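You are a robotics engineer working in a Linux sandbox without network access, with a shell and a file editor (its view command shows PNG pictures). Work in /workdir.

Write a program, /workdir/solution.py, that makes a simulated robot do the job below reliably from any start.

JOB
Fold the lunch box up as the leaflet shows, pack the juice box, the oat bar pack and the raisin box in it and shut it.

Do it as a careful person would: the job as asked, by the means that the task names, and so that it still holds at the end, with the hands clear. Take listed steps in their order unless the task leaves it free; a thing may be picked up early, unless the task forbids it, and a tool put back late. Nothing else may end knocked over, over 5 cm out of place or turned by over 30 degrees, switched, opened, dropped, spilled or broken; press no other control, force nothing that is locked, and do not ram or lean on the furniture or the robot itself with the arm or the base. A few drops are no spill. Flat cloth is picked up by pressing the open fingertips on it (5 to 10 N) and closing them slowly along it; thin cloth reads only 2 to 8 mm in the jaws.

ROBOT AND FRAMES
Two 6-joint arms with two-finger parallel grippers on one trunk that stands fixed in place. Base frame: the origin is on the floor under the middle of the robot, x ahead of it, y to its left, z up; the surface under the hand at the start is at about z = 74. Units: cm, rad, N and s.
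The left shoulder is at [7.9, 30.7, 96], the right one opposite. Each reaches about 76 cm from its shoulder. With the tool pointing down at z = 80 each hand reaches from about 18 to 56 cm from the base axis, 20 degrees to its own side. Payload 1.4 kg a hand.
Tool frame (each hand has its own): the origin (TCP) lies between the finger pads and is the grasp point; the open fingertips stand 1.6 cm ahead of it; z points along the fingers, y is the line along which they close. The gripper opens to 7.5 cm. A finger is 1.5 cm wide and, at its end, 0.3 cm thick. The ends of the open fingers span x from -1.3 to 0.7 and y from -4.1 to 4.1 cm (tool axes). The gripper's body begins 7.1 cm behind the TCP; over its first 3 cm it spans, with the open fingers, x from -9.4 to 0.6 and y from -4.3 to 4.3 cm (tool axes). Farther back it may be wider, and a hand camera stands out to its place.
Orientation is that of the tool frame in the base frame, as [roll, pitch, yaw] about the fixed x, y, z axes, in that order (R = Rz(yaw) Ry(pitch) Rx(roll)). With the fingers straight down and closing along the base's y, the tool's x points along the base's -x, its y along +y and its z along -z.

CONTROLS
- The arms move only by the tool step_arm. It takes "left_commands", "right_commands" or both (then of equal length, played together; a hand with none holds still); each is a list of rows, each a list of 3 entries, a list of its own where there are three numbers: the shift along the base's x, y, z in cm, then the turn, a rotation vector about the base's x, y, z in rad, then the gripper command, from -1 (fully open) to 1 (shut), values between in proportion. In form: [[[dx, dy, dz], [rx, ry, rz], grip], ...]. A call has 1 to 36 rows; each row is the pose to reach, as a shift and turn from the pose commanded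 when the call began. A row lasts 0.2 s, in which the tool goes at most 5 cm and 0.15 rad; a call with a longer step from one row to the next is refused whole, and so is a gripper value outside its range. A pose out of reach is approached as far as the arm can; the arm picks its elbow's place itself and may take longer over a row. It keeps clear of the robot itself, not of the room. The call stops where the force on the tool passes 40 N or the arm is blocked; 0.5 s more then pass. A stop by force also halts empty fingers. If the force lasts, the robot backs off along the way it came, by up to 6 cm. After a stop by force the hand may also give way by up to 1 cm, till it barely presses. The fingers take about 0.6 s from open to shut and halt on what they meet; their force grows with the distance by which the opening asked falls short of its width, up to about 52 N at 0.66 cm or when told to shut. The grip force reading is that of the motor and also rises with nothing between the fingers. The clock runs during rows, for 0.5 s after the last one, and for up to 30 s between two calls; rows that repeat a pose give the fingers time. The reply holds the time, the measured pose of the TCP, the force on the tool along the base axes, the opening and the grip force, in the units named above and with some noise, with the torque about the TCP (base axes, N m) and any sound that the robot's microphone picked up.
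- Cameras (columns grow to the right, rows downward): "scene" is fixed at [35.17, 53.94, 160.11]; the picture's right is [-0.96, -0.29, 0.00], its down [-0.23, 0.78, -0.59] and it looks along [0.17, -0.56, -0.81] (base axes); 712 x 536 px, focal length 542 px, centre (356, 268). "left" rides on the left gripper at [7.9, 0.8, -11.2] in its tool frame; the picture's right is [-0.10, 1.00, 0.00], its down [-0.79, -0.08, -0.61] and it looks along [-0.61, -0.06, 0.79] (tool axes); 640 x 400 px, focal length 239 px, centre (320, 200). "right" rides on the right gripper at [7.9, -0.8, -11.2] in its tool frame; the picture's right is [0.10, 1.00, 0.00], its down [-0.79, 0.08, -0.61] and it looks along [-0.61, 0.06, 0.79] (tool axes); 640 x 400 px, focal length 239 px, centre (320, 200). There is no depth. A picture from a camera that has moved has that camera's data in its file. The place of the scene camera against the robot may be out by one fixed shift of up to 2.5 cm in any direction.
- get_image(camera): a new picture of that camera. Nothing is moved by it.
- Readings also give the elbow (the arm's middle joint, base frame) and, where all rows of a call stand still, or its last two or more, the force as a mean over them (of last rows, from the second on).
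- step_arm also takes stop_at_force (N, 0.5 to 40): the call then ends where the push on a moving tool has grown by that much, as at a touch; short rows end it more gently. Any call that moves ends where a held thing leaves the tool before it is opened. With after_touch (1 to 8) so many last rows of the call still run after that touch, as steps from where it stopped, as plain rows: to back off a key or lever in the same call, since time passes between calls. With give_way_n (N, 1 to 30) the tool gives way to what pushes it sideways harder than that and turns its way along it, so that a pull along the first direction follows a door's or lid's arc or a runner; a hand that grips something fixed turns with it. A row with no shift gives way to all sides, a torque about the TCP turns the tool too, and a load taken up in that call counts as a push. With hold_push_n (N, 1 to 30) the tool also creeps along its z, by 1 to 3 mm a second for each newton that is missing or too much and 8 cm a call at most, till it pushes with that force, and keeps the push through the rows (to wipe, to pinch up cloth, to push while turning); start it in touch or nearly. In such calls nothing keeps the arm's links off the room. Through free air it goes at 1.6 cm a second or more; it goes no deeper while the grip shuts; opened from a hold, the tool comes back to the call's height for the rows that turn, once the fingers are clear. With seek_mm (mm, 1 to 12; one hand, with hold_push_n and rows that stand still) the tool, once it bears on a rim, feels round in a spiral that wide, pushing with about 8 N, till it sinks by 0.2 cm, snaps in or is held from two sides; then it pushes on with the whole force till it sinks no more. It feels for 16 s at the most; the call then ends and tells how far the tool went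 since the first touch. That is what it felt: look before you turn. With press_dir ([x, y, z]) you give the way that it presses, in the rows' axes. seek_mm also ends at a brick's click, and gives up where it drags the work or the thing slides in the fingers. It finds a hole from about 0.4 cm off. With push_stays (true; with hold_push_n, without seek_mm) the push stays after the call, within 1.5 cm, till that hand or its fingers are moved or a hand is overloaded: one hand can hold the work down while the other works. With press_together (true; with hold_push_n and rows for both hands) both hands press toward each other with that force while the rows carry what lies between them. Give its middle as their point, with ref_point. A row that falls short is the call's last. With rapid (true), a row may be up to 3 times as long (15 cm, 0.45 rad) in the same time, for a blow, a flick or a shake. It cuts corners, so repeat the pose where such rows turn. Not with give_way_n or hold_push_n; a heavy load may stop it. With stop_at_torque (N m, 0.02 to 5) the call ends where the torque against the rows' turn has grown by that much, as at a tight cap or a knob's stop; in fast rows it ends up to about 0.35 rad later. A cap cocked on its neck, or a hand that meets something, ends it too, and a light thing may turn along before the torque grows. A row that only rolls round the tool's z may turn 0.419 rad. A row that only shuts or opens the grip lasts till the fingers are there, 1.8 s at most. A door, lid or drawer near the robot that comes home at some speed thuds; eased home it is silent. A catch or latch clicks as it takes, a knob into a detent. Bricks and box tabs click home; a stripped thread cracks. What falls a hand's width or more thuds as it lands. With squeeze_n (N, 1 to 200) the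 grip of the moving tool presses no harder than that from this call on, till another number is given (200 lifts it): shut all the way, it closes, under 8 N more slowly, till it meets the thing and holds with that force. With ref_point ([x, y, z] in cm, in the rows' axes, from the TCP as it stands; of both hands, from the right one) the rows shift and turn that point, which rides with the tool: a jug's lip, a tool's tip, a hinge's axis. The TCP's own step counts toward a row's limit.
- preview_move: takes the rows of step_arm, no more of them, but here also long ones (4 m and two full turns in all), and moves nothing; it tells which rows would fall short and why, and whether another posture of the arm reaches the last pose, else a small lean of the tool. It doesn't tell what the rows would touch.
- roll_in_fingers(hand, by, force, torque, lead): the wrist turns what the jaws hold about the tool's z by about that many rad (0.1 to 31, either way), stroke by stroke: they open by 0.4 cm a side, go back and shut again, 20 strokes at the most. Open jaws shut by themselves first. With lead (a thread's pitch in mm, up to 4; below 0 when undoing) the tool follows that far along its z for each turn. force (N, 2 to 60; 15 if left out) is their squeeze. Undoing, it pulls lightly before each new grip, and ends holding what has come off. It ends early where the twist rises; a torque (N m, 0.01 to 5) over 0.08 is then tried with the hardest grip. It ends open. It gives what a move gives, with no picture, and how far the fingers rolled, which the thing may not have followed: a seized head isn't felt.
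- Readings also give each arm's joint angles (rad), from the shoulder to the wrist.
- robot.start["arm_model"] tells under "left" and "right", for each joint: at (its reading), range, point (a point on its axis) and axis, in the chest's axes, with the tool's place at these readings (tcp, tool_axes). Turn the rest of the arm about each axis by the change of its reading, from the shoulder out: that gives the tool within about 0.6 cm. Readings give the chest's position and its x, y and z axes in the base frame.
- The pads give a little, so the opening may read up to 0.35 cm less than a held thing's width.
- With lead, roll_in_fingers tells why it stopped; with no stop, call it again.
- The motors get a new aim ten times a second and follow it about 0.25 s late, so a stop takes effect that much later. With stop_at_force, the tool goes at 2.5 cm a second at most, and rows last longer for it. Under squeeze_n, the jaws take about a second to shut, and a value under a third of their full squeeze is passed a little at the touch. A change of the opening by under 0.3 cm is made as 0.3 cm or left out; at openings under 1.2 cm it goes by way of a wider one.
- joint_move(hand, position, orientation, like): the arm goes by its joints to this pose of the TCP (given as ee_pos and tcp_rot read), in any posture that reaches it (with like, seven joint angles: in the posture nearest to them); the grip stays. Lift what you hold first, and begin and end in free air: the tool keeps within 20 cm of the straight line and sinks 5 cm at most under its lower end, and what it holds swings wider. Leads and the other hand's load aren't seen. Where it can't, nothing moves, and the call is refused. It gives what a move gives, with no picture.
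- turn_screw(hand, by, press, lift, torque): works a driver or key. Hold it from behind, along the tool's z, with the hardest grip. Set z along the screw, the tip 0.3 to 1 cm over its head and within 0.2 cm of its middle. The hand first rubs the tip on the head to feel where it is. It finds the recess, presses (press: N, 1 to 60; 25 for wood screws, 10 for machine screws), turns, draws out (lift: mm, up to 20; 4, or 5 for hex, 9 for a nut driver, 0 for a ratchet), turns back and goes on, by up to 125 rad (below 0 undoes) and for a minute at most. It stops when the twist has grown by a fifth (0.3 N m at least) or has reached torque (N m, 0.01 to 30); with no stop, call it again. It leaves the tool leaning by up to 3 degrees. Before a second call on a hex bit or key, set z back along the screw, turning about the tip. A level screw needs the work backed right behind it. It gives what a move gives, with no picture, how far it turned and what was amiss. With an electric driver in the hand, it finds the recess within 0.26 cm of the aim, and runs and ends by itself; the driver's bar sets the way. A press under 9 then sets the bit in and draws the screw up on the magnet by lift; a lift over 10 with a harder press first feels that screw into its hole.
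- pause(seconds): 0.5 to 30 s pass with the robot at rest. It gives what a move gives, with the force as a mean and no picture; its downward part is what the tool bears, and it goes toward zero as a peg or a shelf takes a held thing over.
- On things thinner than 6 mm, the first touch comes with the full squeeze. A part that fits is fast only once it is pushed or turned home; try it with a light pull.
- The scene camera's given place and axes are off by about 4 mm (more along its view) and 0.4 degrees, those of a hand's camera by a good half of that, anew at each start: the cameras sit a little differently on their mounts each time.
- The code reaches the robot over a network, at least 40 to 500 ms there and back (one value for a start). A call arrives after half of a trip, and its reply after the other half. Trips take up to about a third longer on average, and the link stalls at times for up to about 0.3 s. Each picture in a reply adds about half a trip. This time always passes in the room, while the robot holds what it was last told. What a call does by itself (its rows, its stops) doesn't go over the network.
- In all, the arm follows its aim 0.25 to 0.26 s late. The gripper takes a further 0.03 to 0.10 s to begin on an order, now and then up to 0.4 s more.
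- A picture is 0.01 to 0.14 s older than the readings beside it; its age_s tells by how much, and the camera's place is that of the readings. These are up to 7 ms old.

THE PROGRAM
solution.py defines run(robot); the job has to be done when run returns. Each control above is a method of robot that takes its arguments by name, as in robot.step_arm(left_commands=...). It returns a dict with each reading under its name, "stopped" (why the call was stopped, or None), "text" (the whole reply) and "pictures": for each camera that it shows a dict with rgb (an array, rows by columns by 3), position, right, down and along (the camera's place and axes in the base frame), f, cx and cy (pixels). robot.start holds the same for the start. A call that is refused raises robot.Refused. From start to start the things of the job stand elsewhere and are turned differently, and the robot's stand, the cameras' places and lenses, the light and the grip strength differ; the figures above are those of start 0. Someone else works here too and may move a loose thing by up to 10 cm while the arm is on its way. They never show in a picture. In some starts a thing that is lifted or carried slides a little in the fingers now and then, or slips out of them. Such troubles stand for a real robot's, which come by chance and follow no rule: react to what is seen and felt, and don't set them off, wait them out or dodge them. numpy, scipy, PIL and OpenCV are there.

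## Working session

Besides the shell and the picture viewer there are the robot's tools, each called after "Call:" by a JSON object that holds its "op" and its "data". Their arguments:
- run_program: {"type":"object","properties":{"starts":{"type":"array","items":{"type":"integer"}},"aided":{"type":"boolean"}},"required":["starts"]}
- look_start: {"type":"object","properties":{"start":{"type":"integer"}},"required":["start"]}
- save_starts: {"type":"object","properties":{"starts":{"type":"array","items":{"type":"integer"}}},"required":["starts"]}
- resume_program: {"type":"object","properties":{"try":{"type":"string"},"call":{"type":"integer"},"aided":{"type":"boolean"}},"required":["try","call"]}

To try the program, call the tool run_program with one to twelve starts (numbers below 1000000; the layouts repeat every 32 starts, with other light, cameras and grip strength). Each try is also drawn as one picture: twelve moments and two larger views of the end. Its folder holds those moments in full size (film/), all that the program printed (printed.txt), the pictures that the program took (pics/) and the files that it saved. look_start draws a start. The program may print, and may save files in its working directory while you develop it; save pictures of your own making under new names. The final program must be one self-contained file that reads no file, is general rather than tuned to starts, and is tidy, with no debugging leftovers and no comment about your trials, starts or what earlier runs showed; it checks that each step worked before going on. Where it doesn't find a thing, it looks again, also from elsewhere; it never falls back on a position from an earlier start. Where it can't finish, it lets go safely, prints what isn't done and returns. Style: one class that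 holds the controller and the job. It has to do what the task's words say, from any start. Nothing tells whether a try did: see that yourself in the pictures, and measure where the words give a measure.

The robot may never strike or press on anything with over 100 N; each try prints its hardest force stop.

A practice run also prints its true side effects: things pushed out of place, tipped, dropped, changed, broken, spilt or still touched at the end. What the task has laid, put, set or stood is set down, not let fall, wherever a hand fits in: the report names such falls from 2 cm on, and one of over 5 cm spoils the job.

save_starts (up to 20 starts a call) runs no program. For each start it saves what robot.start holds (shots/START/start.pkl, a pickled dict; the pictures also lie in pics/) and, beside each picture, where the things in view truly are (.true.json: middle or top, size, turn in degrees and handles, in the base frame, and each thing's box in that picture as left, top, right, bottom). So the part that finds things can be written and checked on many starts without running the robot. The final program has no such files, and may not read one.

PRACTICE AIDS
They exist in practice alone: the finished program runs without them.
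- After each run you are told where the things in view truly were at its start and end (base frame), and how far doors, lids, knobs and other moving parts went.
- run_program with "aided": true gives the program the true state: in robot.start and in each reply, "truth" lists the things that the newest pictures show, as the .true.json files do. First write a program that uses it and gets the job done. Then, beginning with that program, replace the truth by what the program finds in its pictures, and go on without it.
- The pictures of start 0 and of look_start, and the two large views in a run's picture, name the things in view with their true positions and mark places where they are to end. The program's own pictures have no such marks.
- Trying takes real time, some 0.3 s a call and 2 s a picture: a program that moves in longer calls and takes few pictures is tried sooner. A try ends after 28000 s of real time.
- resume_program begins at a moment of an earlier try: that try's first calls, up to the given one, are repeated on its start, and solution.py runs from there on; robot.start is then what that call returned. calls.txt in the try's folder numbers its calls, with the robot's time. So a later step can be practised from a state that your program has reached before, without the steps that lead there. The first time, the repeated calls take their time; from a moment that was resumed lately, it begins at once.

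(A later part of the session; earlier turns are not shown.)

```bash
cd /workdir; cat src/c_core.py
```

```text
# ---------------------------------------------------------------- the filter's state

SPREADS = []


def add_state(*spreads):
    SPREADS.extend(spreads)
    return np.arange(len(SPREADS) - len(spreads), len(SPREADS))


BOX = add_state(2.0, 2.0, 4.0)  # x, y and the turn in degrees
CREASES = add_state(*[0.3] * len(PANELS))  # degrees
OFFSETS = {h: add_state(*np.radians([0.5, 0.7, 0.7, 3.5, 1.5, 2.5])) for h in HANDS}  # true joints less their readings
SHIFT = {h: add_state(0.4, 0.3, 0.6) for h in HANDS}
LOCAL = {h: add_state(0.007, 0.007, 0.007, 0.15, 0.15, 0.15) for h in HANDS}  # what holds only near one posture
MOUNT = {h: add_state(0.004, 0.004, 0.004, 0.2, 0.2, 0.2) for h in HANDS}  # a camera's turn and shift
MOUNT["scene"] = add_state(0.006, 0.006, 0.006, 1.2, 1.2, 1.2)
SPREADS = np.array(SPREADS)

TRIES = 5


class Failed(Exception):
    """A step could not be done."""


class GaveUp(Exception):
    """A step failed again and again."""


class LunchBoxJob:
    carrying = None
    sounds = ""
    trunk_margin = 0.0

    def __init__(self, robot):
        self.robot = robot
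        self.reading = robot.start
        self.state, self.cov = np.zeros(len(SPREADS)), np.diag(SPREADS**2)
        self.aim, self.sent, self.joints, self.lag, self.camera_in_tool, self.pictured_at = {}, {}, {}, {}, {}, {}
        self.bare, self.packs, self.holds_tried = np.zeros(MAP.shape[:2], bool), {}, []
        self.gains = {camera: white_balance(picture["rgb"]) for camera, picture in robot.start["pictures"].items()}
        for hand in HANDS:
            self.take_over(hand, OPEN)
            place, axes = self.sent[hand]
            view = self.view_of(robot.start["pictures"][hand])
            self.camera_in_tool[hand] = (view.eye - place) @ axes, axes.T @ view.axes
            self.pictured_at[hand] = self.joints[hand]

    # ------------------------------------------------------------ moving

    def true_pose(self, hand, joints, state):
        place, axes = forward(hand, joints + state[OFFSETS[hand]])
        return place + self.hand_shift(hand, state), matrix_of(state[LOCAL[hand][:3]]) @ axes

    @staticmethod
    def hand_shift(hand, state):
        """A wrist offset barely moves the TCP with the arm straight ahead, hence the term in x."""
        return state[SHIFT[hand]] + state[LOCAL[hand][3:]] + (27 * state[OFFSETS[hand][3]], 0, -0.45)

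    def joints_for(self, hand, aim):
        place = tcp_of(aim) - self.hand_shift(hand, self.state)
        joints, spare = inverse(hand, place, matrix_of(-self.state[LOCAL[hand][:3]]) @ aim.axes)
        return joints - self.state[OFFSETS[hand]], spare

    def can_reach(self, hand, aim):
        joints, spare = self.joints_for(hand, aim)
        in_range = (joints > JOINT_LOW + 0.04).all() and (joints < JOINT_HIGH - 0.04).all()
        if spare < 1.0 or not in_range:
            return False
        return all(trunk_room(hand, *forward(hand, q)) > self.trunk_margin for q in (joints, joints + give(hand, joints, aim)))

    def read_pose(self, hand):
        return np.array(self.reading[hand + "_ee_pos"]), Rotation.from_euler("xyz", self.reading[hand + "_tcp_rot"]).as_matrix()

    def where(self, hand, offset=0.0):
        """Where the tip truly is, and the tool's axes."""
        place, axes = self.true_pose(hand, inverse(hand, *self.read_pose(hand))[0], self.state)
        return fingertip(place, axes, offset), axes

    def take_over(self, hand, opening):
        """Go on from where the hand has come to rest."""
        self.sent[hand] = self.read_pose(hand)
        self.joints[hand], self.lag[hand] = inverse(hand, *self.sent[hand])[0], np.zeros(6)
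        self.aim[hand] = Aim(*self.where(hand), opening)

    def check_command(self, hand):
        """A stop may leave the robot's command off the one reckoned here; in free air the readings show by how much."""
        if np.linalg.norm(self.where(hand, self.aim[hand].offset)[0] - self.aim[hand].tip) > 0.4:
            self.sent[hand] = forward(hand, inverse(hand, *self.read_pose(hand))[0] + self.lag[hand])

    def between(self, hand, start, end, count):
        """Aims on the straight line to `end`; the tool turns as the joints would turn it."""
        a, b = (inverse(hand, tcp_of(aim), aim.axes)[0] for aim in (start, end))
        aims = []
        for part in np.arange(1, count) / count:
            mixed = Aim(*(p + (q - p) * part for p, q in zip(start, end)))
            aims.append(mixed._replace(axes=forward(hand, a + (b - a) * part)[1]))
        return aims + [end]

    def rows_needed(self, hand, start, end, speed):
        axes = [start.axes] + [aim.axes for aim in self.between(hand, start, end, 4)]
        swing = 4 * max(np.linalg.norm(rotvec_of(b @ a.T)) for a, b in zip(axes, axes[1:]))
        needs = np.linalg.norm(tcp_of(end) - tcp_of(start)) / speed, swing / 0.12, abs(end.opening - start.opening) / 2.5, np.linalg.norm(end.push - start.push) / (3 * min(speed, 2))
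        return max(1, int(np.ceil(max(needs))))

    def command_for(self, hand, aim):
        """The pose to send: past the aim by the joints' friction, and by their give under the wanted push."""
        joints = self.joints_for(hand, aim)[0]
        self.lag[hand] = np.clip(self.lag[hand] + joints - self.joints[hand], -FRICTION_LAG, FRICTION_LAG)
        self.joints[hand] = joints
        return forward(hand, np.clip(joints + give(hand, joints, aim) + self.lag[hand], JOINT_LOW, JOINT_HIGH))

    def claimed(self, hand, aims):
        """The spheres of an arm at these aims: where it truly is, and where it is told to be."""
        true, told = [], []
        for aim in aims:
            joints = self.joints_for(hand, aim)[0]
            place, axes = forward(hand, joints + give(hand, joints, aim))
            true.append(spheres(hand, aim))
            told.append(spheres(hand, Aim(fingertip(place, axes), axes, aim.opening)))
        return np.vstack(true), np.vstack(told)

    def move(self, paths, speed=3.5, rest=0, **options):
        """Take each hand through its list of aims, the hands in step, at `speed` cm a row."""
        aims = {hand: [self.aim[hand]] for hand in paths}
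        for k in range(max(map(len, paths.values()))):
            ends = {hand: path[min(k, len(path) - 1)] for hand, path in paths.items()}
            count = max(self.rows_needed(hand, aims[hand][-1], end, speed) for hand, end in ends.items())
            for hand, end in ends.items():
                aims[hand] += self.between(hand, aims[hand][-1], end, count)
        rows = [dict(zip(aims, row)) for row in zip(*aims.values())][1:]
        rows = [{hand: (*self.command_for(hand, aim), aim) for hand, aim in row.items()} for row in rows + rows[-1:] * rest]
        while rows:
            rows = self.short_steps(rows)
            rows = rows[self.send(rows[:36], options) :]

    def short_steps(self, rows):
        """The rows of poses, with more put in wherever a step is longer than the robot allows or comes down on the table."""
        result, last = [], {hand: (*self.sent[hand], self.aim[hand]) for hand in HANDS}
        for row in rows:
            steps = {h: (row[h][0] - last[h][0], rotvec_of(row[h][1] @ last[h][1].T)) for h in row}
            needs = [max(np.linalg.norm(shift) / 4.9, np.linalg.norm(spin) / 0.148) for shift, spin in steps.values()]
            needs += [(last[h][2].tip[2] - aim.tip[2]) / LANDING_STEP for h, (*_, aim) in row.items() if aim.tip[2] < TABLE + 1.6]
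            count = int(max(needs)) + 1
            for part in np.arange(1, count + 1) / count:
                result.append({h: (last[h][0] + part * shift, matrix_of(part * spin) @ last[h][1], row[h][2]) for h, (shift, spin) in steps.items()})
            last = row
        return result

    def send(self, rows, options):
        """Play the rows and tell how many were done. Card that springs from between the fingers is no reason to stop."""
        calls = {}
        for hand in rows[0]:
            origin, origin_axes = self.sent[hand]
            calls[hand + "_commands"] = [
                [(place - origin).tolist(), rotvec_of(axes @ origin_axes.T).tolist(), float(1 - 2 * aim.opening / OPEN)]
                for place, axes, aim in (row[hand] for row in rows)
            ]
        self.reading = self.robot.step_arm(**calls, **options)
        self.sounds += self.reading.get("heard", "")
        stopped = self.reading["stopped"]
        trouble = stopped or next((f"{key}: {self.reading[key]}" for key in self.reading if "out of reach" in key), "")
        self.trunk_margin += 0.8 * ("robot's body" in self.reading["text"])
        row = re.search(r"row (\d+)", stopped or "")
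        done = min(len(rows), int(row.group(1))) if row else len(rows)
        for hand, (place, axes, aim) in rows[done - 1].items():
            self.sent[hand], self.aim[hand] = (place, axes), aim
        idle = {hand: [aim] for hand, aim in self.aim.items() if hand not in rows[0] and aim.push.any()}
        for hand in HANDS if stopped else rows[0] if trouble else ():
            self.take_over(hand, self.aim[hand].opening)
        if trouble and (self.carrying or "left the tool" not in trouble):
            raise Failed(trouble)
        if stopped and idle:  # a stop also ends the other hand's push
            self.move(idle, speed=2)
        return done

    def wait(self, seconds):
        for part in np.diff(np.r_[np.arange(0, seconds, 30), seconds]):
            self.reading = self.robot.pause(seconds=float(max(part, 0.5)))

    def route(self, hand, end, height):
        """The aims that take a hand up to `height` above the table, across and down to `end`."""
        start = self.aim[hand]._replace(push=NO_PUSH)
        over = [aim._replace(tip=np.append(aim.tip[:2], max(aim.tip[2], TABLE + height)), push=NO_PUSH) for aim in (start, end)]
        return [start, *over, end]

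    # ------------------------------------------------------------ the box's frame

    @property
    def angles(self):
        return self.state[CREASES]

    def at(self, u, v, w=0.0):
        x, y, yaw = self.state[BOX]
        return turn(2, np.radians(yaw)) @ (u, v, w) + (x, y, TABLE)

    def in_box_frame(self, point):
        return (point - self.at(0, 0)) @ turn(2, np.radians(self.state[BOX[2]]))

    def outline(self):
        return folded_samples(self.angles)[0] @ turn(2, np.radians(self.state[BOX[2]])).T + self.at(0, 0)

    def balls(self, hand, aim):
        balls = spheres(hand, aim)
        return np.c_[self.in_box_frame(balls[:, :3]), balls[:, 3]]

    def pose(self, hand, spot, facing, towards=0.0, lean=0.0, opening=0.0, push=NO_PUSH):
        """An aim given in the box's frame."""
        yaw = self.state[BOX[2]]
        return self.within_reach(hand, Aim(self.at(*spot), tool_axes(facing + yaw, towards + yaw, lean), opening, turn(2, np.radians(yaw)) @ push))

    def within_reach(self, hand, aim):
        """The aim, with the fingers leaning as far as the arm needs to get there: outward, or off the trunk."""
        for lean, towards in product(range(0, 70, 2), (bearing(aim.tip - shoulder(hand)), 180)):
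            leant = aim._replace(axes=leaning(towards, lean) @ aim.axes)
            if self.can_reach(hand, leant):
                return leant
        raise Failed(f"the {hand} hand cannot reach {aim.tip.round(1)}")

    def travel(self, hand, end, height=9, **options):
        """Bring a hand to `end` by the way that keeps clearest of the other arm and the card."""
        other, routes = self.balls(OTHER[hand], self.aim[OTHER[hand]]), []
        for rise, aside in product((0, -4, 4, 9), (0, 8)):
            start, up, over, _ = self.route(hand, end, height + rise)
            routes.append([start, up, over._replace(tip=over.tip + (0, aside * SIGN[hand], 0)), end])

        def room(route):
            aims = [aim for a, b in zip(route[1:], route[2:]) for aim in self.between(hand, a, b, 8)]
            if not all(self.can_reach(hand, aim) for aim in aims):
                return -np.inf
            balls = np.vstack([self.balls(hand, aim) for aim in aims])
            return min(gap_between(balls, other), gap_to_card(balls, self.angles) + 2.5, 3.5)

        self.move({hand: max(routes, key=room)}, **options)

    # ------------------------------------------------------------ looking

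    @staticmethod
    def view_of(picture):
        axes = np.array([picture["right"], picture["down"], picture["along"]], float).T
        u, _, vt = np.linalg.svd(axes)
        return View(picture["rgb"], np.array(picture["position"], float), u @ vt, picture["f"], np.array([picture["cx"], picture["cy"]]) - 0.5)

    def picture(self, camera):
        """A new picture, with its camera where the readings put it."""
        view = self.view_of(self.robot.get_image(camera=camera)["pictures"][camera])
        view = view._replace(rgb=view.rgb * self.gains[camera])
        if camera in HANDS:
            joints = self.joints_behind(camera, view)
            kept = np.exp(-np.linalg.norm(joints - self.pictured_at[camera]) / 0.7)
            self.pictured_at[camera], local = joints, LOCAL[camera]
            self.state[local] *= kept
            self.cov[local] *= kept
            self.cov[:, local] *= kept
            self.cov[local, local] += (1 - kept**2) * SPREADS[local] ** 2
        return view

    def joints_behind(self, hand, view):
        eye, axes = self.camera_in_tool[hand]
        tool = view.axes @ axes.T
        return inverse(hand, view.eye - tool @ eye, tool)[0]

    def corrected(self, camera, view, state):
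        """The view with its camera where it truly is."""
        mount = state[MOUNT[camera]]
        if camera == "scene":
            return view._replace(eye=view.eye + mount[3:], axes=matrix_of(mount[:3]) @ view.axes)
        eye, axes = self.camera_in_tool[camera]
        place, tool = self.true_pose(camera, self.joints_behind(camera, view), state)
        return view._replace(eye=place + tool @ (eye + mount[3:]), axes=tool @ matrix_of(mount[:3]) @ axes)

    def seen_from_box(self, camera, view, state):
        view, box = self.corrected(camera, view, state), turn(2, np.radians(state[BOX[2]]))
        return view._replace(eye=(view.eye - (*state[BOX[:2]], TABLE)) @ box, axes=box.T @ view.axes)

    def absorb(self, slope, change, information):
        """Update the filter from the fitted `change` of quantities that depend on the state by `slope`."""
        cov = slope @ self.cov @ slope.T
        gain = self.cov @ slope.T @ np.linalg.inv(cov)
        self.state += gain @ change
        self.cov -= gain @ (cov - np.linalg.inv(np.linalg.inv(cov) + information)) @ gain.T
        self.cov = (self.cov + self.cov.T) / 2

    def expect(self, index, value, spread):
        """Forget what is known of some entries of the state in favour of a guess."""
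        self.state[index] = value
        self.cov[index], self.cov[:, index] = 0, 0
        self.cov[index, index] = np.square(spread)

    def loosen(self, shift, spin):
        """The box may have slid by about `shift` cm and `spin` degrees."""
        self.cov[BOX, BOX] += np.square([shift, shift, spin])

    def fit_view(self, camera, view):
        """The fit of the box to a picture, and how its unknowns depend on the state."""
        seen = self.seen_from_box(camera, view, self.state)

        def unknowns(state):
            other = self.seen_from_box(camera, view, state)
            return np.r_[rotvec_of(other.axes @ seen.axes.T), other.eye, state[CREASES]]

        slope = jacobian(unknowns, self.state)
        return fit_box(seen, self.angles, slope @ self.cov @ slope.T, np.vstack([self.balls(hand, self.aim[hand])[:-10] for hand in HANDS])), slope

    def measure(self, camera, view):
        """Update the filter from a picture and return the fit, if any. If the box isn't where it was, search round there for it."""
        fit, slope = self.fit_view(camera, view)
        if fit.match < 0.75:
            state, cov = self.state.copy(), self.cov.copy()
            grid = [state[i] + np.arange(-span, span + 1, step) for i, span, step in zip(BOX, (14, 14, 44), (2, 2, 4))]
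            self.expect(BOX, search_box(self.corrected(camera, view, state), self.angles, *grid), (1.5, 1.5, 3.5))
            anew = self.fit_view(camera, view)
            if anew[0].match > max(fit.match + 0.1, 0.65):
                fit, slope = anew
            else:
                self.state, self.cov = state, cov
        if fit.match < 0.6:
            return None
        self.absorb(slope, fit.change, fit.information)
        return fit

    def decide(self, views, panels, stances):
        """Measure from the cameras' `views`, with the creases of `panels` near whichever of the stances fits them best."""
        state, cov, outcomes = self.state, self.cov, []
        for stance in stances:
            self.state, self.cov = state.copy(), cov.copy()
            self.expect(CREASES[panels], stance, np.clip(np.abs(stance) / 2.2, 2, 11))
            fits = list(filter(None, (self.measure(camera, view) for camera, view in views.items())))
            if fits:
                outcomes.append((sum(fit.support for fit in fits), self.state, self.cov))
        _, self.state, self.cov = max(outcomes, key=lambda outcome: outcome[0], default=(0, state, cov))
        return bool(outcomes)

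    def look(self, camera):
        return self.measure(camera, self.picture(camera))

    def see(self, *cameras):
        """Look at the box with the first of these cameras that makes it out, or else with any other."""
        if not any(self.look(camera) for camera in dict.fromkeys((*cameras, *HANDS, "scene"))):
            raise Failed("the box was lost from sight")

    def find_fingertips(self, hand, views):
        """Calibrate a hand camera's mount on the tips of the open fingers, dark in all of `views`."""
        brightest = np.max([view.rgb.mean(2) for view in views], 0)
        eye, axes = self.camera_in_tool[hand]

        def tips(state):
            mount = state[MOUNT[hand]]
            view = views[0]._replace(eye=eye + mount[3:], axes=matrix_of(mount[:3]) @ axes)
            return project(view, np.array([[0.53, -3.97, 1.6], [0.53, 3.97, 1.6]])).ravel()

        found = []
        for column, row in np.rint(tips(self.state)).astype(int).reshape(2, 2):
            window = brightest[row - 16 : row + 24, column - 16 : column + 17]
            dark = window < (np.percentile(window, 5) + np.median(window)) / 2
            top = np.argmax(dark.sum(1) >= 2)
            found += [column - 16 + np.nonzero(dark[top : top + 4])[1].mean(), row - 16 + top]
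        miss, slope = found - tips(self.state), jacobian(tips, self.state)
        if np.abs(miss).max() < 15:
            cov = slope @ self.cov @ slope.T
            self.absorb(slope, cov @ np.linalg.solve(cov + 0.5 * np.eye(4), miss), 2 * np.eye(4))
```

```bash
cd /workdir; cat src/d_job.py; cat src/f_pack.py; cat src/g_steps.py src/y_run.py
```

```text
    # ------------------------------------------------------------ getting ready

    @staticmethod
    def parked(hand):
        return Aim(np.array([26.0, 42.0 * SIGN[hand], TABLE + 20]), tool_axes(0), OPEN)

    def park(self, *hands):
        away = [hand for hand in hands if np.linalg.norm(self.aim[hand].tip - self.parked(hand).tip) > 1]
        if away:
            self.move({hand: self.route(hand, self.parked(hand), 12) for hand in away}, rest=2)
        for hand in away:
            self.check_command(hand)

    def lookout(self, hand, spot, height=13, facing=0):
        """An aim from which a hand's camera sees the table round `spot` (x, y)."""
        reach = np.append(spot[:2], TABLE + height) - shoulder(hand)
        outward, distance = bearing(reach), np.hypot(*reach[:2])
        tip = shoulder(hand) + reach + heading(outward) * (np.clip(distance - 3, 24, 52) - distance)
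        return self.within_reach(hand, Aim(tip, tool_axes(outward + facing, outward, 12), OPEN))

    def find_box(self):
        """Search the whole table for the box: with the fixed camera, then from several places with the hands'."""
        self.park(*HANDS)
        for camera, spot in [("scene", None)] + [(hand, (42, y)) for y in (15, 0, 30) for hand in HANDS]:
            if spot:
                self.travel(camera, self.lookout(camera, spot, 22), 22, rest=3)
            view = self.picture(camera)
            grid = np.arange(24, 66, 2), np.arange(-16, 46, 2), np.arange(-180, 180, 4)
            self.expect(BOX, search_box(self.corrected(camera, view, self.state), self.angles, *grid), (3, 3, 5))
            found = self.measure(camera, view)
            if spot:
                self.park(camera)
            if found:
                return
        raise Failed("the lunch box was not found")

    def inspect(self, panel):
        """Look at the box from two sides to tell how a panel stands; tells whether the box was made out."""
        spot, height, views = self.at(*0.6 * PANELS[panel].outline.mean(0)), 26 if self.angles[BACK] > 20 else 20, {}
        for hand in HANDS:
            self.travel(hand, self.lookout(hand, spot + (0, 6 * SIGN[hand], 0), height), height + 2, rest=3)
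            views[hand] = self.picture(hand)
            self.park(hand)
        return self.decide(views, *STANCES[panel])

    def calibrate(self, hand):
        """Look at the flat blank from several postures of an arm; returns the pictures."""
        views, seen = [], 0
        for shift, height, facing in ((0, 17, 0), (4, 11, 65), (-4, 12, -65), (-8, 8, 0)):
            self.move({hand: [self.lookout(hand, self.at(0, 4) + (0, shift, 0), height, facing)]}, rest=3)
            views.append(self.picture(hand))
            seen += bool(self.measure(hand, views[-1]))
        self.find_fingertips(hand, views)
        if seen < 3:
            raise Failed(f"the {hand} hand's camera did not make out the blank")
        return views

    def survey(self):
        """Find the blank, calibrate both arms on it, and chart the table and the packs."""
        self.find_box()
        for hand in HANDS:
            for view in self.calibrate(hand):
                self.chart(hand, view)
            self.move({hand: [self.lookout(hand, (42, 28 * SIGN[hand]), 20)]}, rest=3)
            self.chart(hand, self.picture(hand))
            self.park(hand)
        view = self.picture("scene")
        self.measure("scene", view)
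        self.chart("scene", view)
        self.draw_bounds()

    def chart(self, camera, view):
        """Note the bare table and the packs that a picture shows."""
        view = self.corrected(camera, view, self.state)
        self.bare |= bare_table(view)
        for pack in PACKS:
            sighting = fit_pack(view, pack)
            if sighting and sighting.miss < self.packs.get(pack, Sighting(None, 3)).miss:
                self.packs[pack] = sighting

    def draw_bounds(self):
        """From the chart, find the table's near edge, its right end, and for each y the x at which the leaflet begins."""
        self.edge = MAP_X[np.argmax(self.bare.sum(1) > 12)] - 0.5
        self.right_end = MAP_Y[np.argmax(self.bare[MAP_X < 60].sum(0) > 8)]
        things = [block(pack, place, 6) for pack, (place, _) in self.packs.items()] + [self.outline()]
        free = self.bare.astype(np.uint8)
        for points in things:
            cv2.fillConvexPoly(free, cv2.convexHull(np.int32(np.rint(points[:, 1::-1] - (MAP_Y[0], MAP_X[0])))), 1)
        taken = grow(~grow(free, 5), 5) & (MAP[..., 0] > 46) | (MAP[..., 0] == MAP_X[-1])
        self.foot = median_filter(MAP_X[taken.argmax(0)], 7)

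    def room_behind(self, points):
        """How far these points may go along x before one of them meets the leaflet."""
        return (np.interp(points[:, 1], MAP_Y, self.foot) - points[:, 0]).min()


    # ------------------------------------------------------------ the packs

    def sight(self, pack):
        """Look for a pack with the right hand's camera; a clear view of it is kept as its place."""
        sighting = fit_pack(self.corrected("right", self.picture("right"), self.state), pack)
        if sighting and sighting.miss < CLEAR_VIEW:
            self.packs[pack] = sighting
        return sighting

    def locate(self, pack):
        """Get a close, clear view of a pack: where it was last seen, or else from one lookout after another."""
        spots = [self.packs[pack].place] if pack in self.packs else []
        spots += [(44, -22), (28, -20), (60, -8), (40, 2), (42, -42), (64, -28), (42, 20)]
        half_hidden = None
        for _ in range(12):
            spot = spots.pop(0)
            self.travel("right", self.lookout("right", spot), 14, rest=3)
            sighting = self.sight(pack)
            away = sighting and np.linalg.norm(sighting.place[:2] - spot[:2])
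            if sighting and sighting.miss < CLEAR_VIEW and away < 8:
                return sighting.place
            if sighting and self.in_tray(sighting.place):
                half_hidden = sighting.place
            elif sighting and away > 3:
                spots.insert(0, sighting.place)
            if not spots:
                break
        if half_hidden is None:
            raise Failed(f"the {pack.name} was not found")
        return half_hidden

    @staticmethod
    def pack_aim(pack, place, lean, opening=0.0, height=0.0):
        """An aim with the fingers either side of a pack, leaning along it."""
        tip = np.append(place[:2], TABLE + max(0.5, pack.size[2] - 1.9) + height)
        return Aim(tip, tool_axes(place[2], place[2], lean), opening)

    def plan_grip(self, pack, place, leans):
        """The pack's place, turned the way that the hand faces, and the lean; None if it can't be gripped like that."""
        outward = bearing(np.append(place[:2], 0) - shoulder("right"))
        ways = sorted((place[2], place[2] + 180), key=lambda way: abs(wrap(way - outward - 20)))
        for lean, way in product(leans, ways):
            aim = self.pack_aim(pack, (*place[:2], way), lean, OPEN)
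            if all(self.can_reach("right", raised(aim, height)) for height in (0, 8)) and gap_to_card(self.balls("right", aim), self.angles) > 0.3:
                return np.append(place[:2], way), lean
        return None

    def pick(self, pack, leans):
        """Grip a pack, looking at it again from just above; returns the hand's lean."""
        for _ in range(4):
            plan = self.plan_grip(pack, self.packs[pack].place, leans)
            if not plan:
                raise Failed(f"the {pack.name} can't be gripped where it lies")
            self.travel("right", self.pack_aim(pack, *plan, OPEN, 7), 10, rest=3)
            sighting = self.sight(pack)
            if not sighting or sighting.miss > CLEAR_VIEW:
                raise Failed(f"the {pack.name} is not where it was")
            place, lean = plan[0] + (*(sighting.place - plan[0])[:2], wrap(sighting.place[2] - plan[0][2], 180)), plan[1]
            if np.linalg.norm((place - plan[0]) / (1, 1, 5)) < 2.5:
                break
        aim = partial(self.pack_aim, pack, place, lean)
        self.move({"right": [aim(OPEN, 4), aim(OPEN)]}, speed=1.5, rest=1)
        self.move({"right": [aim(0)]}, rest=5, squeeze_n=PACK_SQUEEZE)
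        self.check_held(pack)
        self.carrying = pack, lean
        return lean

    def check_held(self, pack):
        if not pack.size[2] - 0.6 < self.reading["right_gripper_width"] < pack.size[1] + 0.5:
            raise Failed(f"the {pack.name} is not in the jaws")

    def leave_pack(self, pack, gap):
        """Open the jaws by `gap` and draw the hand up."""
        self.check_held(pack)
        self.carrying = None
        aim = self.aim["right"]._replace(opening=min(OPEN, self.reading["right_gripper_width"] + gap))
        self.move({"right": [aim]}, rest=3, squeeze_n=200)
        self.move({"right": [raised(aim, 9), raised(aim, 10)._replace(opening=OPEN)]}, speed=1.5, rest=2)

    def draw_pack(self, pack, place):
        """With the fingertips on top of a pack that is too far off or too near to grip, slide it into reach."""
        top = np.append(place[:2], TABLE + pack.size[2])
        outward, distance = bearing(top - shoulder("right")), np.linalg.norm((top - shoulder("right"))[:2])
        way = heading(min(outward, 40) + 10) * np.clip(distance - 46, 6, 16) if top[0] > 29 else 7 * heading(180)
        path = [self.within_reach("right", Aim(top - part * way, tool_axes(outward + 90, outward, 15))) for part in np.linspace(0, 1, 7)]
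        self.travel("right", raised(path[0], 6), 10)
        self.press({"right": path[0]}, -SLIDE_PRESS * UP)
        self.drag({"right": path})
        self.let_go(["right"], 10)
        self.packs[pack] = Sighting(place - way, CLEAR_VIEW)

    def free_spot(self, pack, lean):
        """A place for a pack on the table's right, clear of the other things and of the folding."""
        others = [block(other, place, 8) for other, (place, _) in self.packs.items() if other != pack]
        others = np.vstack(others + [self.outline()])[:, :2]
        for y, x in product(np.arange(PACKS_ROW, self.right_end + 6, -3), np.arange(max(self.edge + 5, 30), 58)):
            place = np.array([x, y, 90])
            reachable = all(self.can_reach("right", self.pack_aim(pack, place, tilt, 0, height)) for tilt, height in ((lean, 0), (lean, 5), (20, 0), (20, 8)))
            if reachable and cdist(block(pack, place, 8)[:, :2], others).min() > 3.5:
                return place
        raise Failed(f"there is no room to put the {pack.name} aside")

    def put_aside(self, pack):
        """Bring a pack to where it is out of the way of the folding and easy to grip."""
        for _ in range(6):
            place = self.locate(pack)
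            if block(pack, place)[:, 1].max() < PACKS_ROW + 8 and self.plan_grip(pack, place, PACKING_LEANS):
                return
            if not self.plan_grip(pack, place, ANY_LEAN):
                self.draw_pack(pack, place)
                continue
            self.set_down(pack, self.pick(pack, ANY_LEAN))
        raise Failed(f"the {pack.name} could not be put aside")

    def set_down(self, pack, lean):
        """Carry the pack in the jaws to a free spot and leave it there."""
        aim = partial(self.pack_aim, pack, self.free_spot(pack, lean), lean, 0.0)
        self.move({"right": self.route("right", aim(4.2), 9 if self.angles[FRONT] > 80 else 5)}, speed=2.5)
        self.move({"right": [aim(0.05)]}, speed=1, rest=2)
        self.packs[pack] = Sighting(np.append(aim().tip[:2], 90), CLEAR_VIEW)
        self.leave_pack(pack, 2)

    def clear_table(self):
        """Put all packs aside, beginning with those that lie farthest to the right."""
        self.park("left")
        for pack in sorted(PACKS, key=lambda pack: self.packs[pack].place[1] if pack in self.packs else 0):
            self.attempt(f"putting the {pack.name} aside", partial(self.put_aside, pack))

    def in_tray(self, place):
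        return self.angles[FRONT] > 80 and (np.abs(self.in_box_frame(np.append(place[:2], TABLE))[:2]) < (7.5, 5.5)).all()

    def stow(self, pack):
        """Lower a pack into the tray, slide it to its place there and leave it."""
        place = self.locate(pack)
        if self.in_tray(place):
            return
        if not self.plan_grip(pack, place, PACKING_LEANS):
            self.put_aside(pack)
        lean = self.pick(pack, PACKING_LEANS)

        def aim(spot, height):
            yaw = self.state[BOX[2]]
            level = self.pack_aim(pack, np.append(self.at(*spot)[:2], yaw + 90), lean, 0, height + 0.035 * abs(pack.roll))
            return level._replace(axes=leaning(yaw, pack.roll) @ level.axes)

        self.move({"right": [raised(self.aim["right"], 8), aim(pack.lowered, 8)]}, speed=2.5, rest=3)
        self.look("right")
        self.check_held(pack)
        self.move({"right": [aim(pack.lowered, 7.5), aim(pack.lowered, 0.6), aim(pack.left, 0.5), aim(pack.left, 0.15)]}, speed=1, rest=2)
        self.packs[pack] = Sighting(np.append(self.aim["right"].tip[:2], 90), CLEAR_VIEW)
        self.leave_pack(pack, 0.8)
        sighting = self.sight(pack)
        if not sighting or not self.in_tray(sighting.place):
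            raise Failed(f"the {pack.name} is not in the box")

    # ------------------------------------------------------------ the job

    def retreat(self):
        """Let go of everything, a pack only on the table, and take both hands up and away."""
        if self.carrying and self.reading["right_gripper_width"] > 1:
            with suppress(Failed, self.robot.Refused):
                self.set_down(*self.carrying)
        self.carrying = None
        for hand in sorted(HANDS, key=lambda hand: np.linalg.norm(self.aim[hand].push)):
            for height in (12, 16, 20):
                with suppress(Failed, self.robot.Refused):
                    width = self.reading[hand + "_gripper_width"]
                    aim = self.aim[hand]._replace(push=NO_PUSH, opening=min(OPEN, width + 1.5) if width > 0.08 else 0.0)
                    self.move({hand: [aim, raised(aim, max(0, TABLE + height - aim.tip[2]))]}, speed=1.5, squeeze_n=200)
                    self.park(hand)
                    break

    def look_again(self, panel):
        """After a mishap in the work on a panel, measure the box's place and creases anew."""
        self.loosen(2, 5)
        self.cov[CREASES, CREASES] += np.where(self.angles > 8, 6, 2) ** 2
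        if not self.inspect(panel):
            self.find_box()

    def attempt(self, name, step, panel=FLOOR):
        """Do a step; if it fails, let go, look again and begin it anew."""
        self.trunk_margin, self.holds_tried = 0.0, []
        for tries_left in range(TRIES)[::-1]:
            try:
                return step()
            except (Failed, self.robot.Refused) as trouble:
                print(f"Trouble with {name}: {trouble}")
                self.retreat()
                if not tries_left:
                    raise GaveUp from trouble
                with suppress(Failed, self.robot.Refused):
                    self.look_again(panel)

    def steps(self):
        """The job in the leaflet's order, each step with the panel that it moves; the lid is shut last."""

        def folding(name, fold):
            return name, partial(self.fold_up, fold), fold.panel

        return [
            ("finding the blank", self.survey),
            ("making room", self.clear_table),
            folding("the far side", FAR_SIDE),
            folding("the near side", NEAR_SIDE),
            *(("an ear", partial(self.fold_ear, s, t), EAR[s, t]) for s, t in product((1, -1), (-1, 1))),
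            ("the front wall", self.fold_front, FRONT),
            folding("the far wing", FAR_WING),
            folding("the near wing", NEAR_WING),
            folding("the flap", LID_FLAP),
            ("the back wall", self.raise_back, BACK),
            *((f"packing the {pack.name}", partial(self.stow, pack)) for pack in PACKS),
            ("shutting the lid", self.shut_lid, BACK),
        ]

    def run(self):
        steps = self.steps()
        for k, step in enumerate(steps):
            try:
                self.attempt(*step)
            except GaveUp:
                print("Not done:", ", ".join(name for name, *_ in steps[k:]))
                return
        print("The lunch box is folded, packed and shut.")


def run(robot):
    LunchBoxJob(robot).run()
```

```bash
cd /workdir; sed -n 1,260p src/e_fold.py
```

```text
    # ------------------------------------------------------------ holding and sliding the card

    def approach(self, aims, height=7):
        """Bring each hand over its aim and make sure that the box is still where it was."""
        self.move({hand: self.route(hand, raised(aim, height), height + 2) for hand, aim in aims.items()}, rest=2)
        before = self.at(0, MIDDLE)
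        self.see(*aims)
        if np.linalg.norm(self.at(0, MIDDLE) - before) > 1.5:
            raise Failed("the box is not where it was")

    def press(self, aims, push):
        """Lower each hand's shut fingers on its aim and push; less hard, if the arm counts as blocked."""
        self.move({hand: [raised(aim, 1.5)] for hand, aim in aims.items()}, speed=2.5)
        self.move({hand: [aim] for hand, aim in aims.items()}, speed=1)
        for share in (1, 0.8, 0.6):
            with suppress(Failed):
                return self.move({hand: [aim._replace(push=share * push)] for hand, aim in aims.items()}, speed=2)
        raise Failed("the card could not be pressed down")

    def room_for(self, hand, aim, other, folds):
        """How far a hand stays from what the other arm claims, the table, and the card at each of the angles `folds`."""
        balls = self.balls(hand, aim)
        from_tip = np.linalg.norm(balls[:, :3] - self.in_box_frame(aim.tip), axis=1)
        swaying = balls + np.outer(0.08 * from_tip, (0, 0, 0, 1))
        over_table = (swaying[:, 2] - swaying[:, 3])[from_tip > 3].min()
        true, told = map(gap_between, self.claimed(hand, [aim]), other)
        return min(true, told + 1, min(gap_to_card(swaying, angles) for angles in folds) + 3, over_table + 3.5)

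    def best_hold(self, hand, spots, push, work, folds):
        """The aim pressing on one of `spots` that keeps clearest of the other hand at the aims `work`, and its room."""
        other, aims = self.claimed(OTHER[hand], work + [self.parked(OTHER[hand])]), []
        for spot, facing, towards, lean in product(spots, range(-90, 91, 30), (-30, 0, 30, 60), (12, 24, 34, 44)):
            tip = self.at(*spot, 0.2)
            outward = bearing(tip - shoulder(hand))
            aims.append(Aim(tip, tool_axes(outward - SIGN[hand] * facing, outward - SIGN[hand] * towards, lean), 0.0, self.at(*push) - self.at(0, 0)))

        def merit(option):
            aim, room = option
            return min(room, 4.5) - 2 * aim.axes[2, 2] - sum(np.abs(aim.axes - tried.axes).max() < 0.25 for tried in self.holds_tried)

        return max(((aim, self.room_for(hand, aim, other, folds)) for aim in aims if self.can_reach(hand, aim)), key=merit, default=(None, 0))

    def hold_down(self, hand, best, room):
        """Press the card to the table for the other hand's work."""
        if room < 1:
            raise Failed("there is no room to hold the card down")
        self.park(OTHER[hand])
        self.approach({hand: best._replace(push=NO_PUSH)})
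        self.holds_tried.append(best)
        self.press({hand: best._replace(push=NO_PUSH)}, best.push)

    def release(self, hand):
        self.park(OTHER[hand])
        self.let_go([hand])
        self.park(hand)

    def let_go(self, hands, height=9):
        aims = {hand: self.aim[hand]._replace(push=NO_PUSH) for hand in hands}
        self.move({hand: [aim, raised(aim, TABLE + height - aim.tip[2])] for hand, aim in aims.items()}, speed=2, rest=2)

    def sliding_track(self, hand, tips):
        """Aims for a fingertip along `tips`, as far as the hand can follow them."""
        tracks = []
        for facing in (0, -45, -90):
            tracks.append([])
            for tip in tips:
                aims = (Aim(tip, tool_axes(facing * SIGN[hand], bearing(tip - shoulder(hand)), lean)) for lean in (15, 10, 5, 0, 20, 25, 30, 35))
                aim = next((aim for aim in aims if self.can_reach(hand, aim)), None)
                if aim is None or tip[0] < self.edge + 2.5 or np.linalg.norm((tip - shoulder(hand))[:2]) < 24:
                    break
                tracks[-1].append(aim)
        return max(tracks, key=len)

    def plan_slide(self, shift, spin, apart):
        """Paths for a fingertip on each of two far-apart panels that shift and turn the card, clear of the leaflet."""
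        middle, outline, tracks = self.at(0, MIDDLE), self.outline(), {hand: [] for hand in HANDS}

        def carried(points, part):
            return middle + part * shift + (points - middle) @ turn(2, np.radians(part * spin)).T

        parts = np.linspace(0, 1, 13)
        backs = [part and max(0, 0.5 - self.room_behind(carried(outline, part))) for part in parts]
        for panel, axes in zip(PANELS, panel_frames(self.angles)[0]):
            tips = [carried(self.at(*panel.outline.mean(0), 0.2), part) - (back, 0, 0) for part, back in zip(parts, backs)]
            for hand in HANDS if np.ptp(panel.outline, axis=0).min() > 3 and axes[2, 2] > 0.99 else ():
                tracks[hand].append([(aim, self.balls(hand, aim)) for aim in self.sliding_track(hand, tips)])

        def merit(pair):
            fits = [np.linalg.norm(a.tip - b.tip) > apart and a.tip[1] > b.tip[1] + 8 and gap_between(p, q) > 2.5 for (a, p), (b, q) in zip(*pair)]
            steps = (fits + [False]).index(False)
            if not steps or min(gap_to_card(track[0][1], self.angles) for track in pair) < 1:
                return 0, 0
            return steps, np.linalg.norm(pair[0][0][0].tip - pair[1][0][0].tip)

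        pair = max(product(tracks["left"], tracks["right"]), key=merit)
        return {hand: [aim for aim, _ in track[: merit(pair)[0]]] for hand, track in zip(HANDS, pair)}

    def slide(self, shift, spin):
        """Shift and turn the card under two fingertips, as far as the hands can."""
        plans = (self.plan_slide(shift, np.clip(spin, -most, most), apart) for apart in (22, 16) for most in (60, 0))
        paths = next((paths for paths in plans if len(paths["left"]) > 1), None)
        if not paths:
            raise Failed("the card cannot be slid from where it lies")
        starts = {hand: path[0] for hand, path in paths.items()}
        self.park(*HANDS)
        self.approach(starts)
        self.press(starts, -SLIDE_PRESS * UP)
        before = np.array([self.where(hand)[0] for hand in HANDS])
        self.drag(paths)
        after = np.array([self.where(hand)[0] for hand in HANDS])
        turned = wrap(bearing(after[0] - after[1]) - bearing(before[0] - before[1]))
        self.state[BOX[:2]] = (after.mean(0) + turn(2, np.radians(turned)) @ (self.at(0, 0) - before.mean(0)))[:2]
        self.state[BOX[2]] = wrap(self.state[BOX[2]] + turned)
        self.loosen(1.5, 3 + 0.1 * abs(turned))
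        self.let_go(HANDS, 12)
        if not any([self.look(hand) for hand in HANDS]):
            raise Failed("the box was lost from sight")

    def drag(self, paths):
        """Draw pressing fingertips along their paths."""
        pulls = {}
        for hand, path in paths.items():
            ways = np.diff([aim.tip for aim in path], axis=0)
            pulls[hand] = [aim._replace(push=SLIDE_PRESS * (0.45 * way / (np.linalg.norm(way) + 0.03) - UP)) for aim, way in zip(path[1:], ways)]
        self.move(pulls, speed=1.5, rest=1)

    def wall_grip(self, opening):
        """An aim with the right hand astride the finished front wall."""
        return self.pose("right", (-2, -6.47, 3.4), 0, 0, 0, opening)

    def take_wall(self):
        self.travel("right", raised(self.wall_grip(4), 6), rest=2)
        self.see("right")
        self.move({"right": [raised(self.wall_grip(4), 4), self.wall_grip(4), self.wall_grip(0)]}, speed=1.5, rest=5, squeeze_n=20)
        if self.reading["right_gripper_width"] < 0.1:
            raise Failed("the front wall is not in the jaws")

    def leave_wall(self):
        self.move({"right": [self.wall_grip(3), raised(self.wall_grip(3), 7)]}, speed=1.5, rest=2, squeeze_n=200)
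        self.see("right")

    def draw_box(self, place):
        """Draw the box to `place` by its front wall."""
        self.take_wall()
        self.state[BOX] = place
        self.loosen(0.5, 2)
        self.move({"right": [self.wall_grip(0)]}, speed=1, rest=3)
        self.leave_wall()

    def bring(self, place, *needed, slack=1):
        """Lay the box at `place`, or as near to it as the table's edge and the leaflet allow; the spots `needed` must be free."""
        x, y, yaw = max(place[0], self.edge + 9), *place[1:]
        points = np.vstack([folded_samples(self.angles)[0], *needed]) @ turn(2, np.radians(yaw)).T
        straight, aside = (min(0, self.room_behind(points + (x, y + shift, 0)) - 0.5) for shift in (0, 5))
        x, y = (x + aside, y + 5) if aside > straight + 1 else (x + straight, y)
        for _ in range(12):
            spin = wrap(yaw - self.state[BOX[2]])
            if (np.abs([*(self.state[BOX[:2]] - (x, y)), spin]) / slack < (1.4, 2.5, 5)).all():
                return
            if self.latched:
                self.draw_box((x, y, yaw))
            else:
                self.slide((x, y, TABLE) + MIDDLE * heading(yaw + 90) - self.at(0, MIDDLE), spin)
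        raise Failed("the box could not be laid in place")

    # ------------------------------------------------------------ sides, wings and flap

    @staticmethod
    def swing(panel, along, radius, angle, drop=0.0):
        """The spot (box frame) `angle` degrees round a hinge that lies on the table."""
        _, hinge, outward, _ = PANELS[panel]
        c, s = np.cos(np.radians(angle)), np.sin(np.radians(angle))
        return (*(hinge + along * np.abs(outward[::-1]) + radius * c * outward), radius * s - drop)

    def edge_aim(self, hand, panel, along, posture, radius, angle=0, inward=0.0, down=0.0):
        """An aim for the open hand's outer finger, with its pad on a panel's edge."""
        outward = np.append(PANELS[panel].outward, 0)
        push = -inward * (np.cos(np.radians(angle)) * outward + np.sin(np.radians(angle)) * UP) - down * UP
        lean = np.interp(angle, (38, 60), (0, posture[2]))
        box, opening = turn(2, np.radians(self.state[BOX[2]])), OPEN - lean / 5.5
        axes = leaning(bearing(-outward), UNDERCUT) @ tool_axes(*posture[:2], lean)
        offset = np.sign(axes[:, 1] @ outward) * opening / 2 * ACROSS
        return self.within_reach(hand, Aim(self.at(*self.swing(panel, along, radius, angle, 0.1)), box @ axes, opening, box @ push, offset))

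    def stroke(self, hand, aim, length, force, arc, speed):
        """Press the pad on a panel's edge, raise it along `arc` and take it off; tells whether the edge stayed on the pad."""
        self.move({hand: [raised(aim(length + 1), 1)]})
        self.move({hand: [aim(length + 1, 0, 0, EDGE_PRESS), aim(length - 0.3, 0, 0, EDGE_PRESS), aim(length - 0.3, 0, force, EDGE_PRESS)]}, speed=0.6)
        self.move({hand: [aim(length - 0.3, *step) for step in [(0, force, 0)] + arc]}, speed=speed)
        overshoot = (self.where(hand, self.aim[hand].offset)[0] - self.aim[hand].tip) @ (aim(0).tip - aim(1).tip)
        self.move({hand: [aim(length - 0.3, arc[-1][0]), raised(aim(length + 1.5, 20), 1)]}, speed=1.5)
        return overshoot < 0

    def see_if_lifted(self, hand, panel):
        panels, stances = STANCES[panel]
        if not any(self.decide({camera: self.picture(camera)}, panels, stances[:2]) for camera in (hand, OTHER[hand])):
            raise Failed("the box was lost from sight")

    def catch_edge(self, fold):
        """Lift a flat panel by the friction of a finger pad on its edge; the gap that this leaves gives a second stroke its hold."""
        aim = partial(self.edge_aim, "left", fold.panel, fold.catch_at, fold.posture)
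        self.travel("left", raised(aim(fold.length + 1), 5), rest=2)
        self.see("left")
        for force in (7.5, 8.5, 7, 9.5, 8):
            self.stroke("left", aim, fold.length, force, [(angle, force, 0) for angle in (12, 24, 36)], 0.25)
            self.stroke("left", aim, fold.length, force, [(angle, force - max(0, angle - 30) / 8, -min(angle / 10, 2)) for angle in (12, 24, 36, 48, 60)], 0.4)
            self.move({"left": [raised(aim(fold.length + 1), 6)]}, rest=2)
            self.loosen(0.4, 1)
            self.see_if_lifted("left", fold.panel)
            if self.angles[fold.panel] > 15:
                return
        raise Failed("a panel's edge could not be lifted")

    def carry_aim(self, fold, radius, angle, drop=0.0, force=0.0):
        """An aim for the shut fingers, with their side against a panel."""
        outward, a = np.append(PANELS[fold.panel].outward, 0), np.radians(angle)
        spot = self.swing(fold.panel, fold.carry_at, radius, angle, drop) + 0.35 * max(0, np.sin(a + np.pi / 4)) * outward
        return self.pose("left", spot, *fold.posture, push=force * (np.cos(a) * UP - np.sin(a) * outward))

    def folded(self, panel, *angles):
        return [np.where(np.arange(len(PANELS)) == panel, angle, self.angles) for angle in angles]

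    def plan_fold(self, fold):
        work = [self.edge_aim("left", fold.panel, fold.catch_at, fold.posture, fold.length, *step) for step in ((0, 0), (0, 9), (36, 9), (60, 5))]
        work += [raised(work[0], 6)] + [self.carry_aim(fold, fold.length - 1.7, angle, 0, 2.2) for angle in (30, 60, 100, fold.farthest)]
        return self.best_hold("right", fold.holds, (*3 * PANELS[fold.panel].outward, -18), work, self.folded(fold.panel, 90, fold.farthest - 8))

    def fold_up(self, fold):
        """Raise a panel with the left hand while the right holds the card down."""
        self.bring(fold.place, self.swing(fold.panel, fold.catch_at, fold.length + 3.5, 0))
        self.hold_down("right", *self.plan_fold(fold))
        if self.angles[fold.panel] < 15:
            self.catch_edge(fold)
        self.crease(fold, fold.farthest, fold.wait)
        if self.angles[fold.panel] < fold.least:
            self.crease(fold, fold.farthest + 10, 20)
        self.release("right")
        if self.angles[fold.panel] < fold.least - 6:
            raise Failed("a panel does not stay up")

    def crease(self, fold, angle, wait):
        """Carry a panel that stands off the table `angle` degrees round its hinge, hold it there and let it spring back."""
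        aim, length = partial(self.carry_aim, fold), fold.length
        start = self.angles[fold.panel] - np.interp(self.angles[fold.panel], (30, 90), (0, 35))
        outside = aim(length + 1, start, 1.3)
        self.travel("left", raised(outside, 5), 7)
        self.move({"left": [outside]})
        arc = [aim(length - 0.7, a, 1.1, 1.5) if a < 80 else aim(length - 1.7, a, 0, 2.2) for a in np.linspace(start, angle, int((angle - start) / 10))]
        self.move({"left": arc + [aim(length - 1.7, angle, 0, fold.force)]}, speed=0.7)
        self.wait(wait)
        rest = 0.55 * angle
        clear = aim(length + 1, rest - 28)
        self.move({"left": [aim(length - 1.7, a) for a in np.linspace(angle, rest - 15, 5)] + [clear, raised(clear, 5)]}, speed=1.5, rest=2)
        self.expect(CREASES[fold.panel], rest, 10)
        self.expect(CREASES[[ear for ear in EAR.values() if PANELS[ear].parent == fold.panel]], -10, 4)  # the table bends a side's ears back
        self.loosen(0.3, 1)
        self.see("left")

    # ------------------------------------------------------------ ears
```

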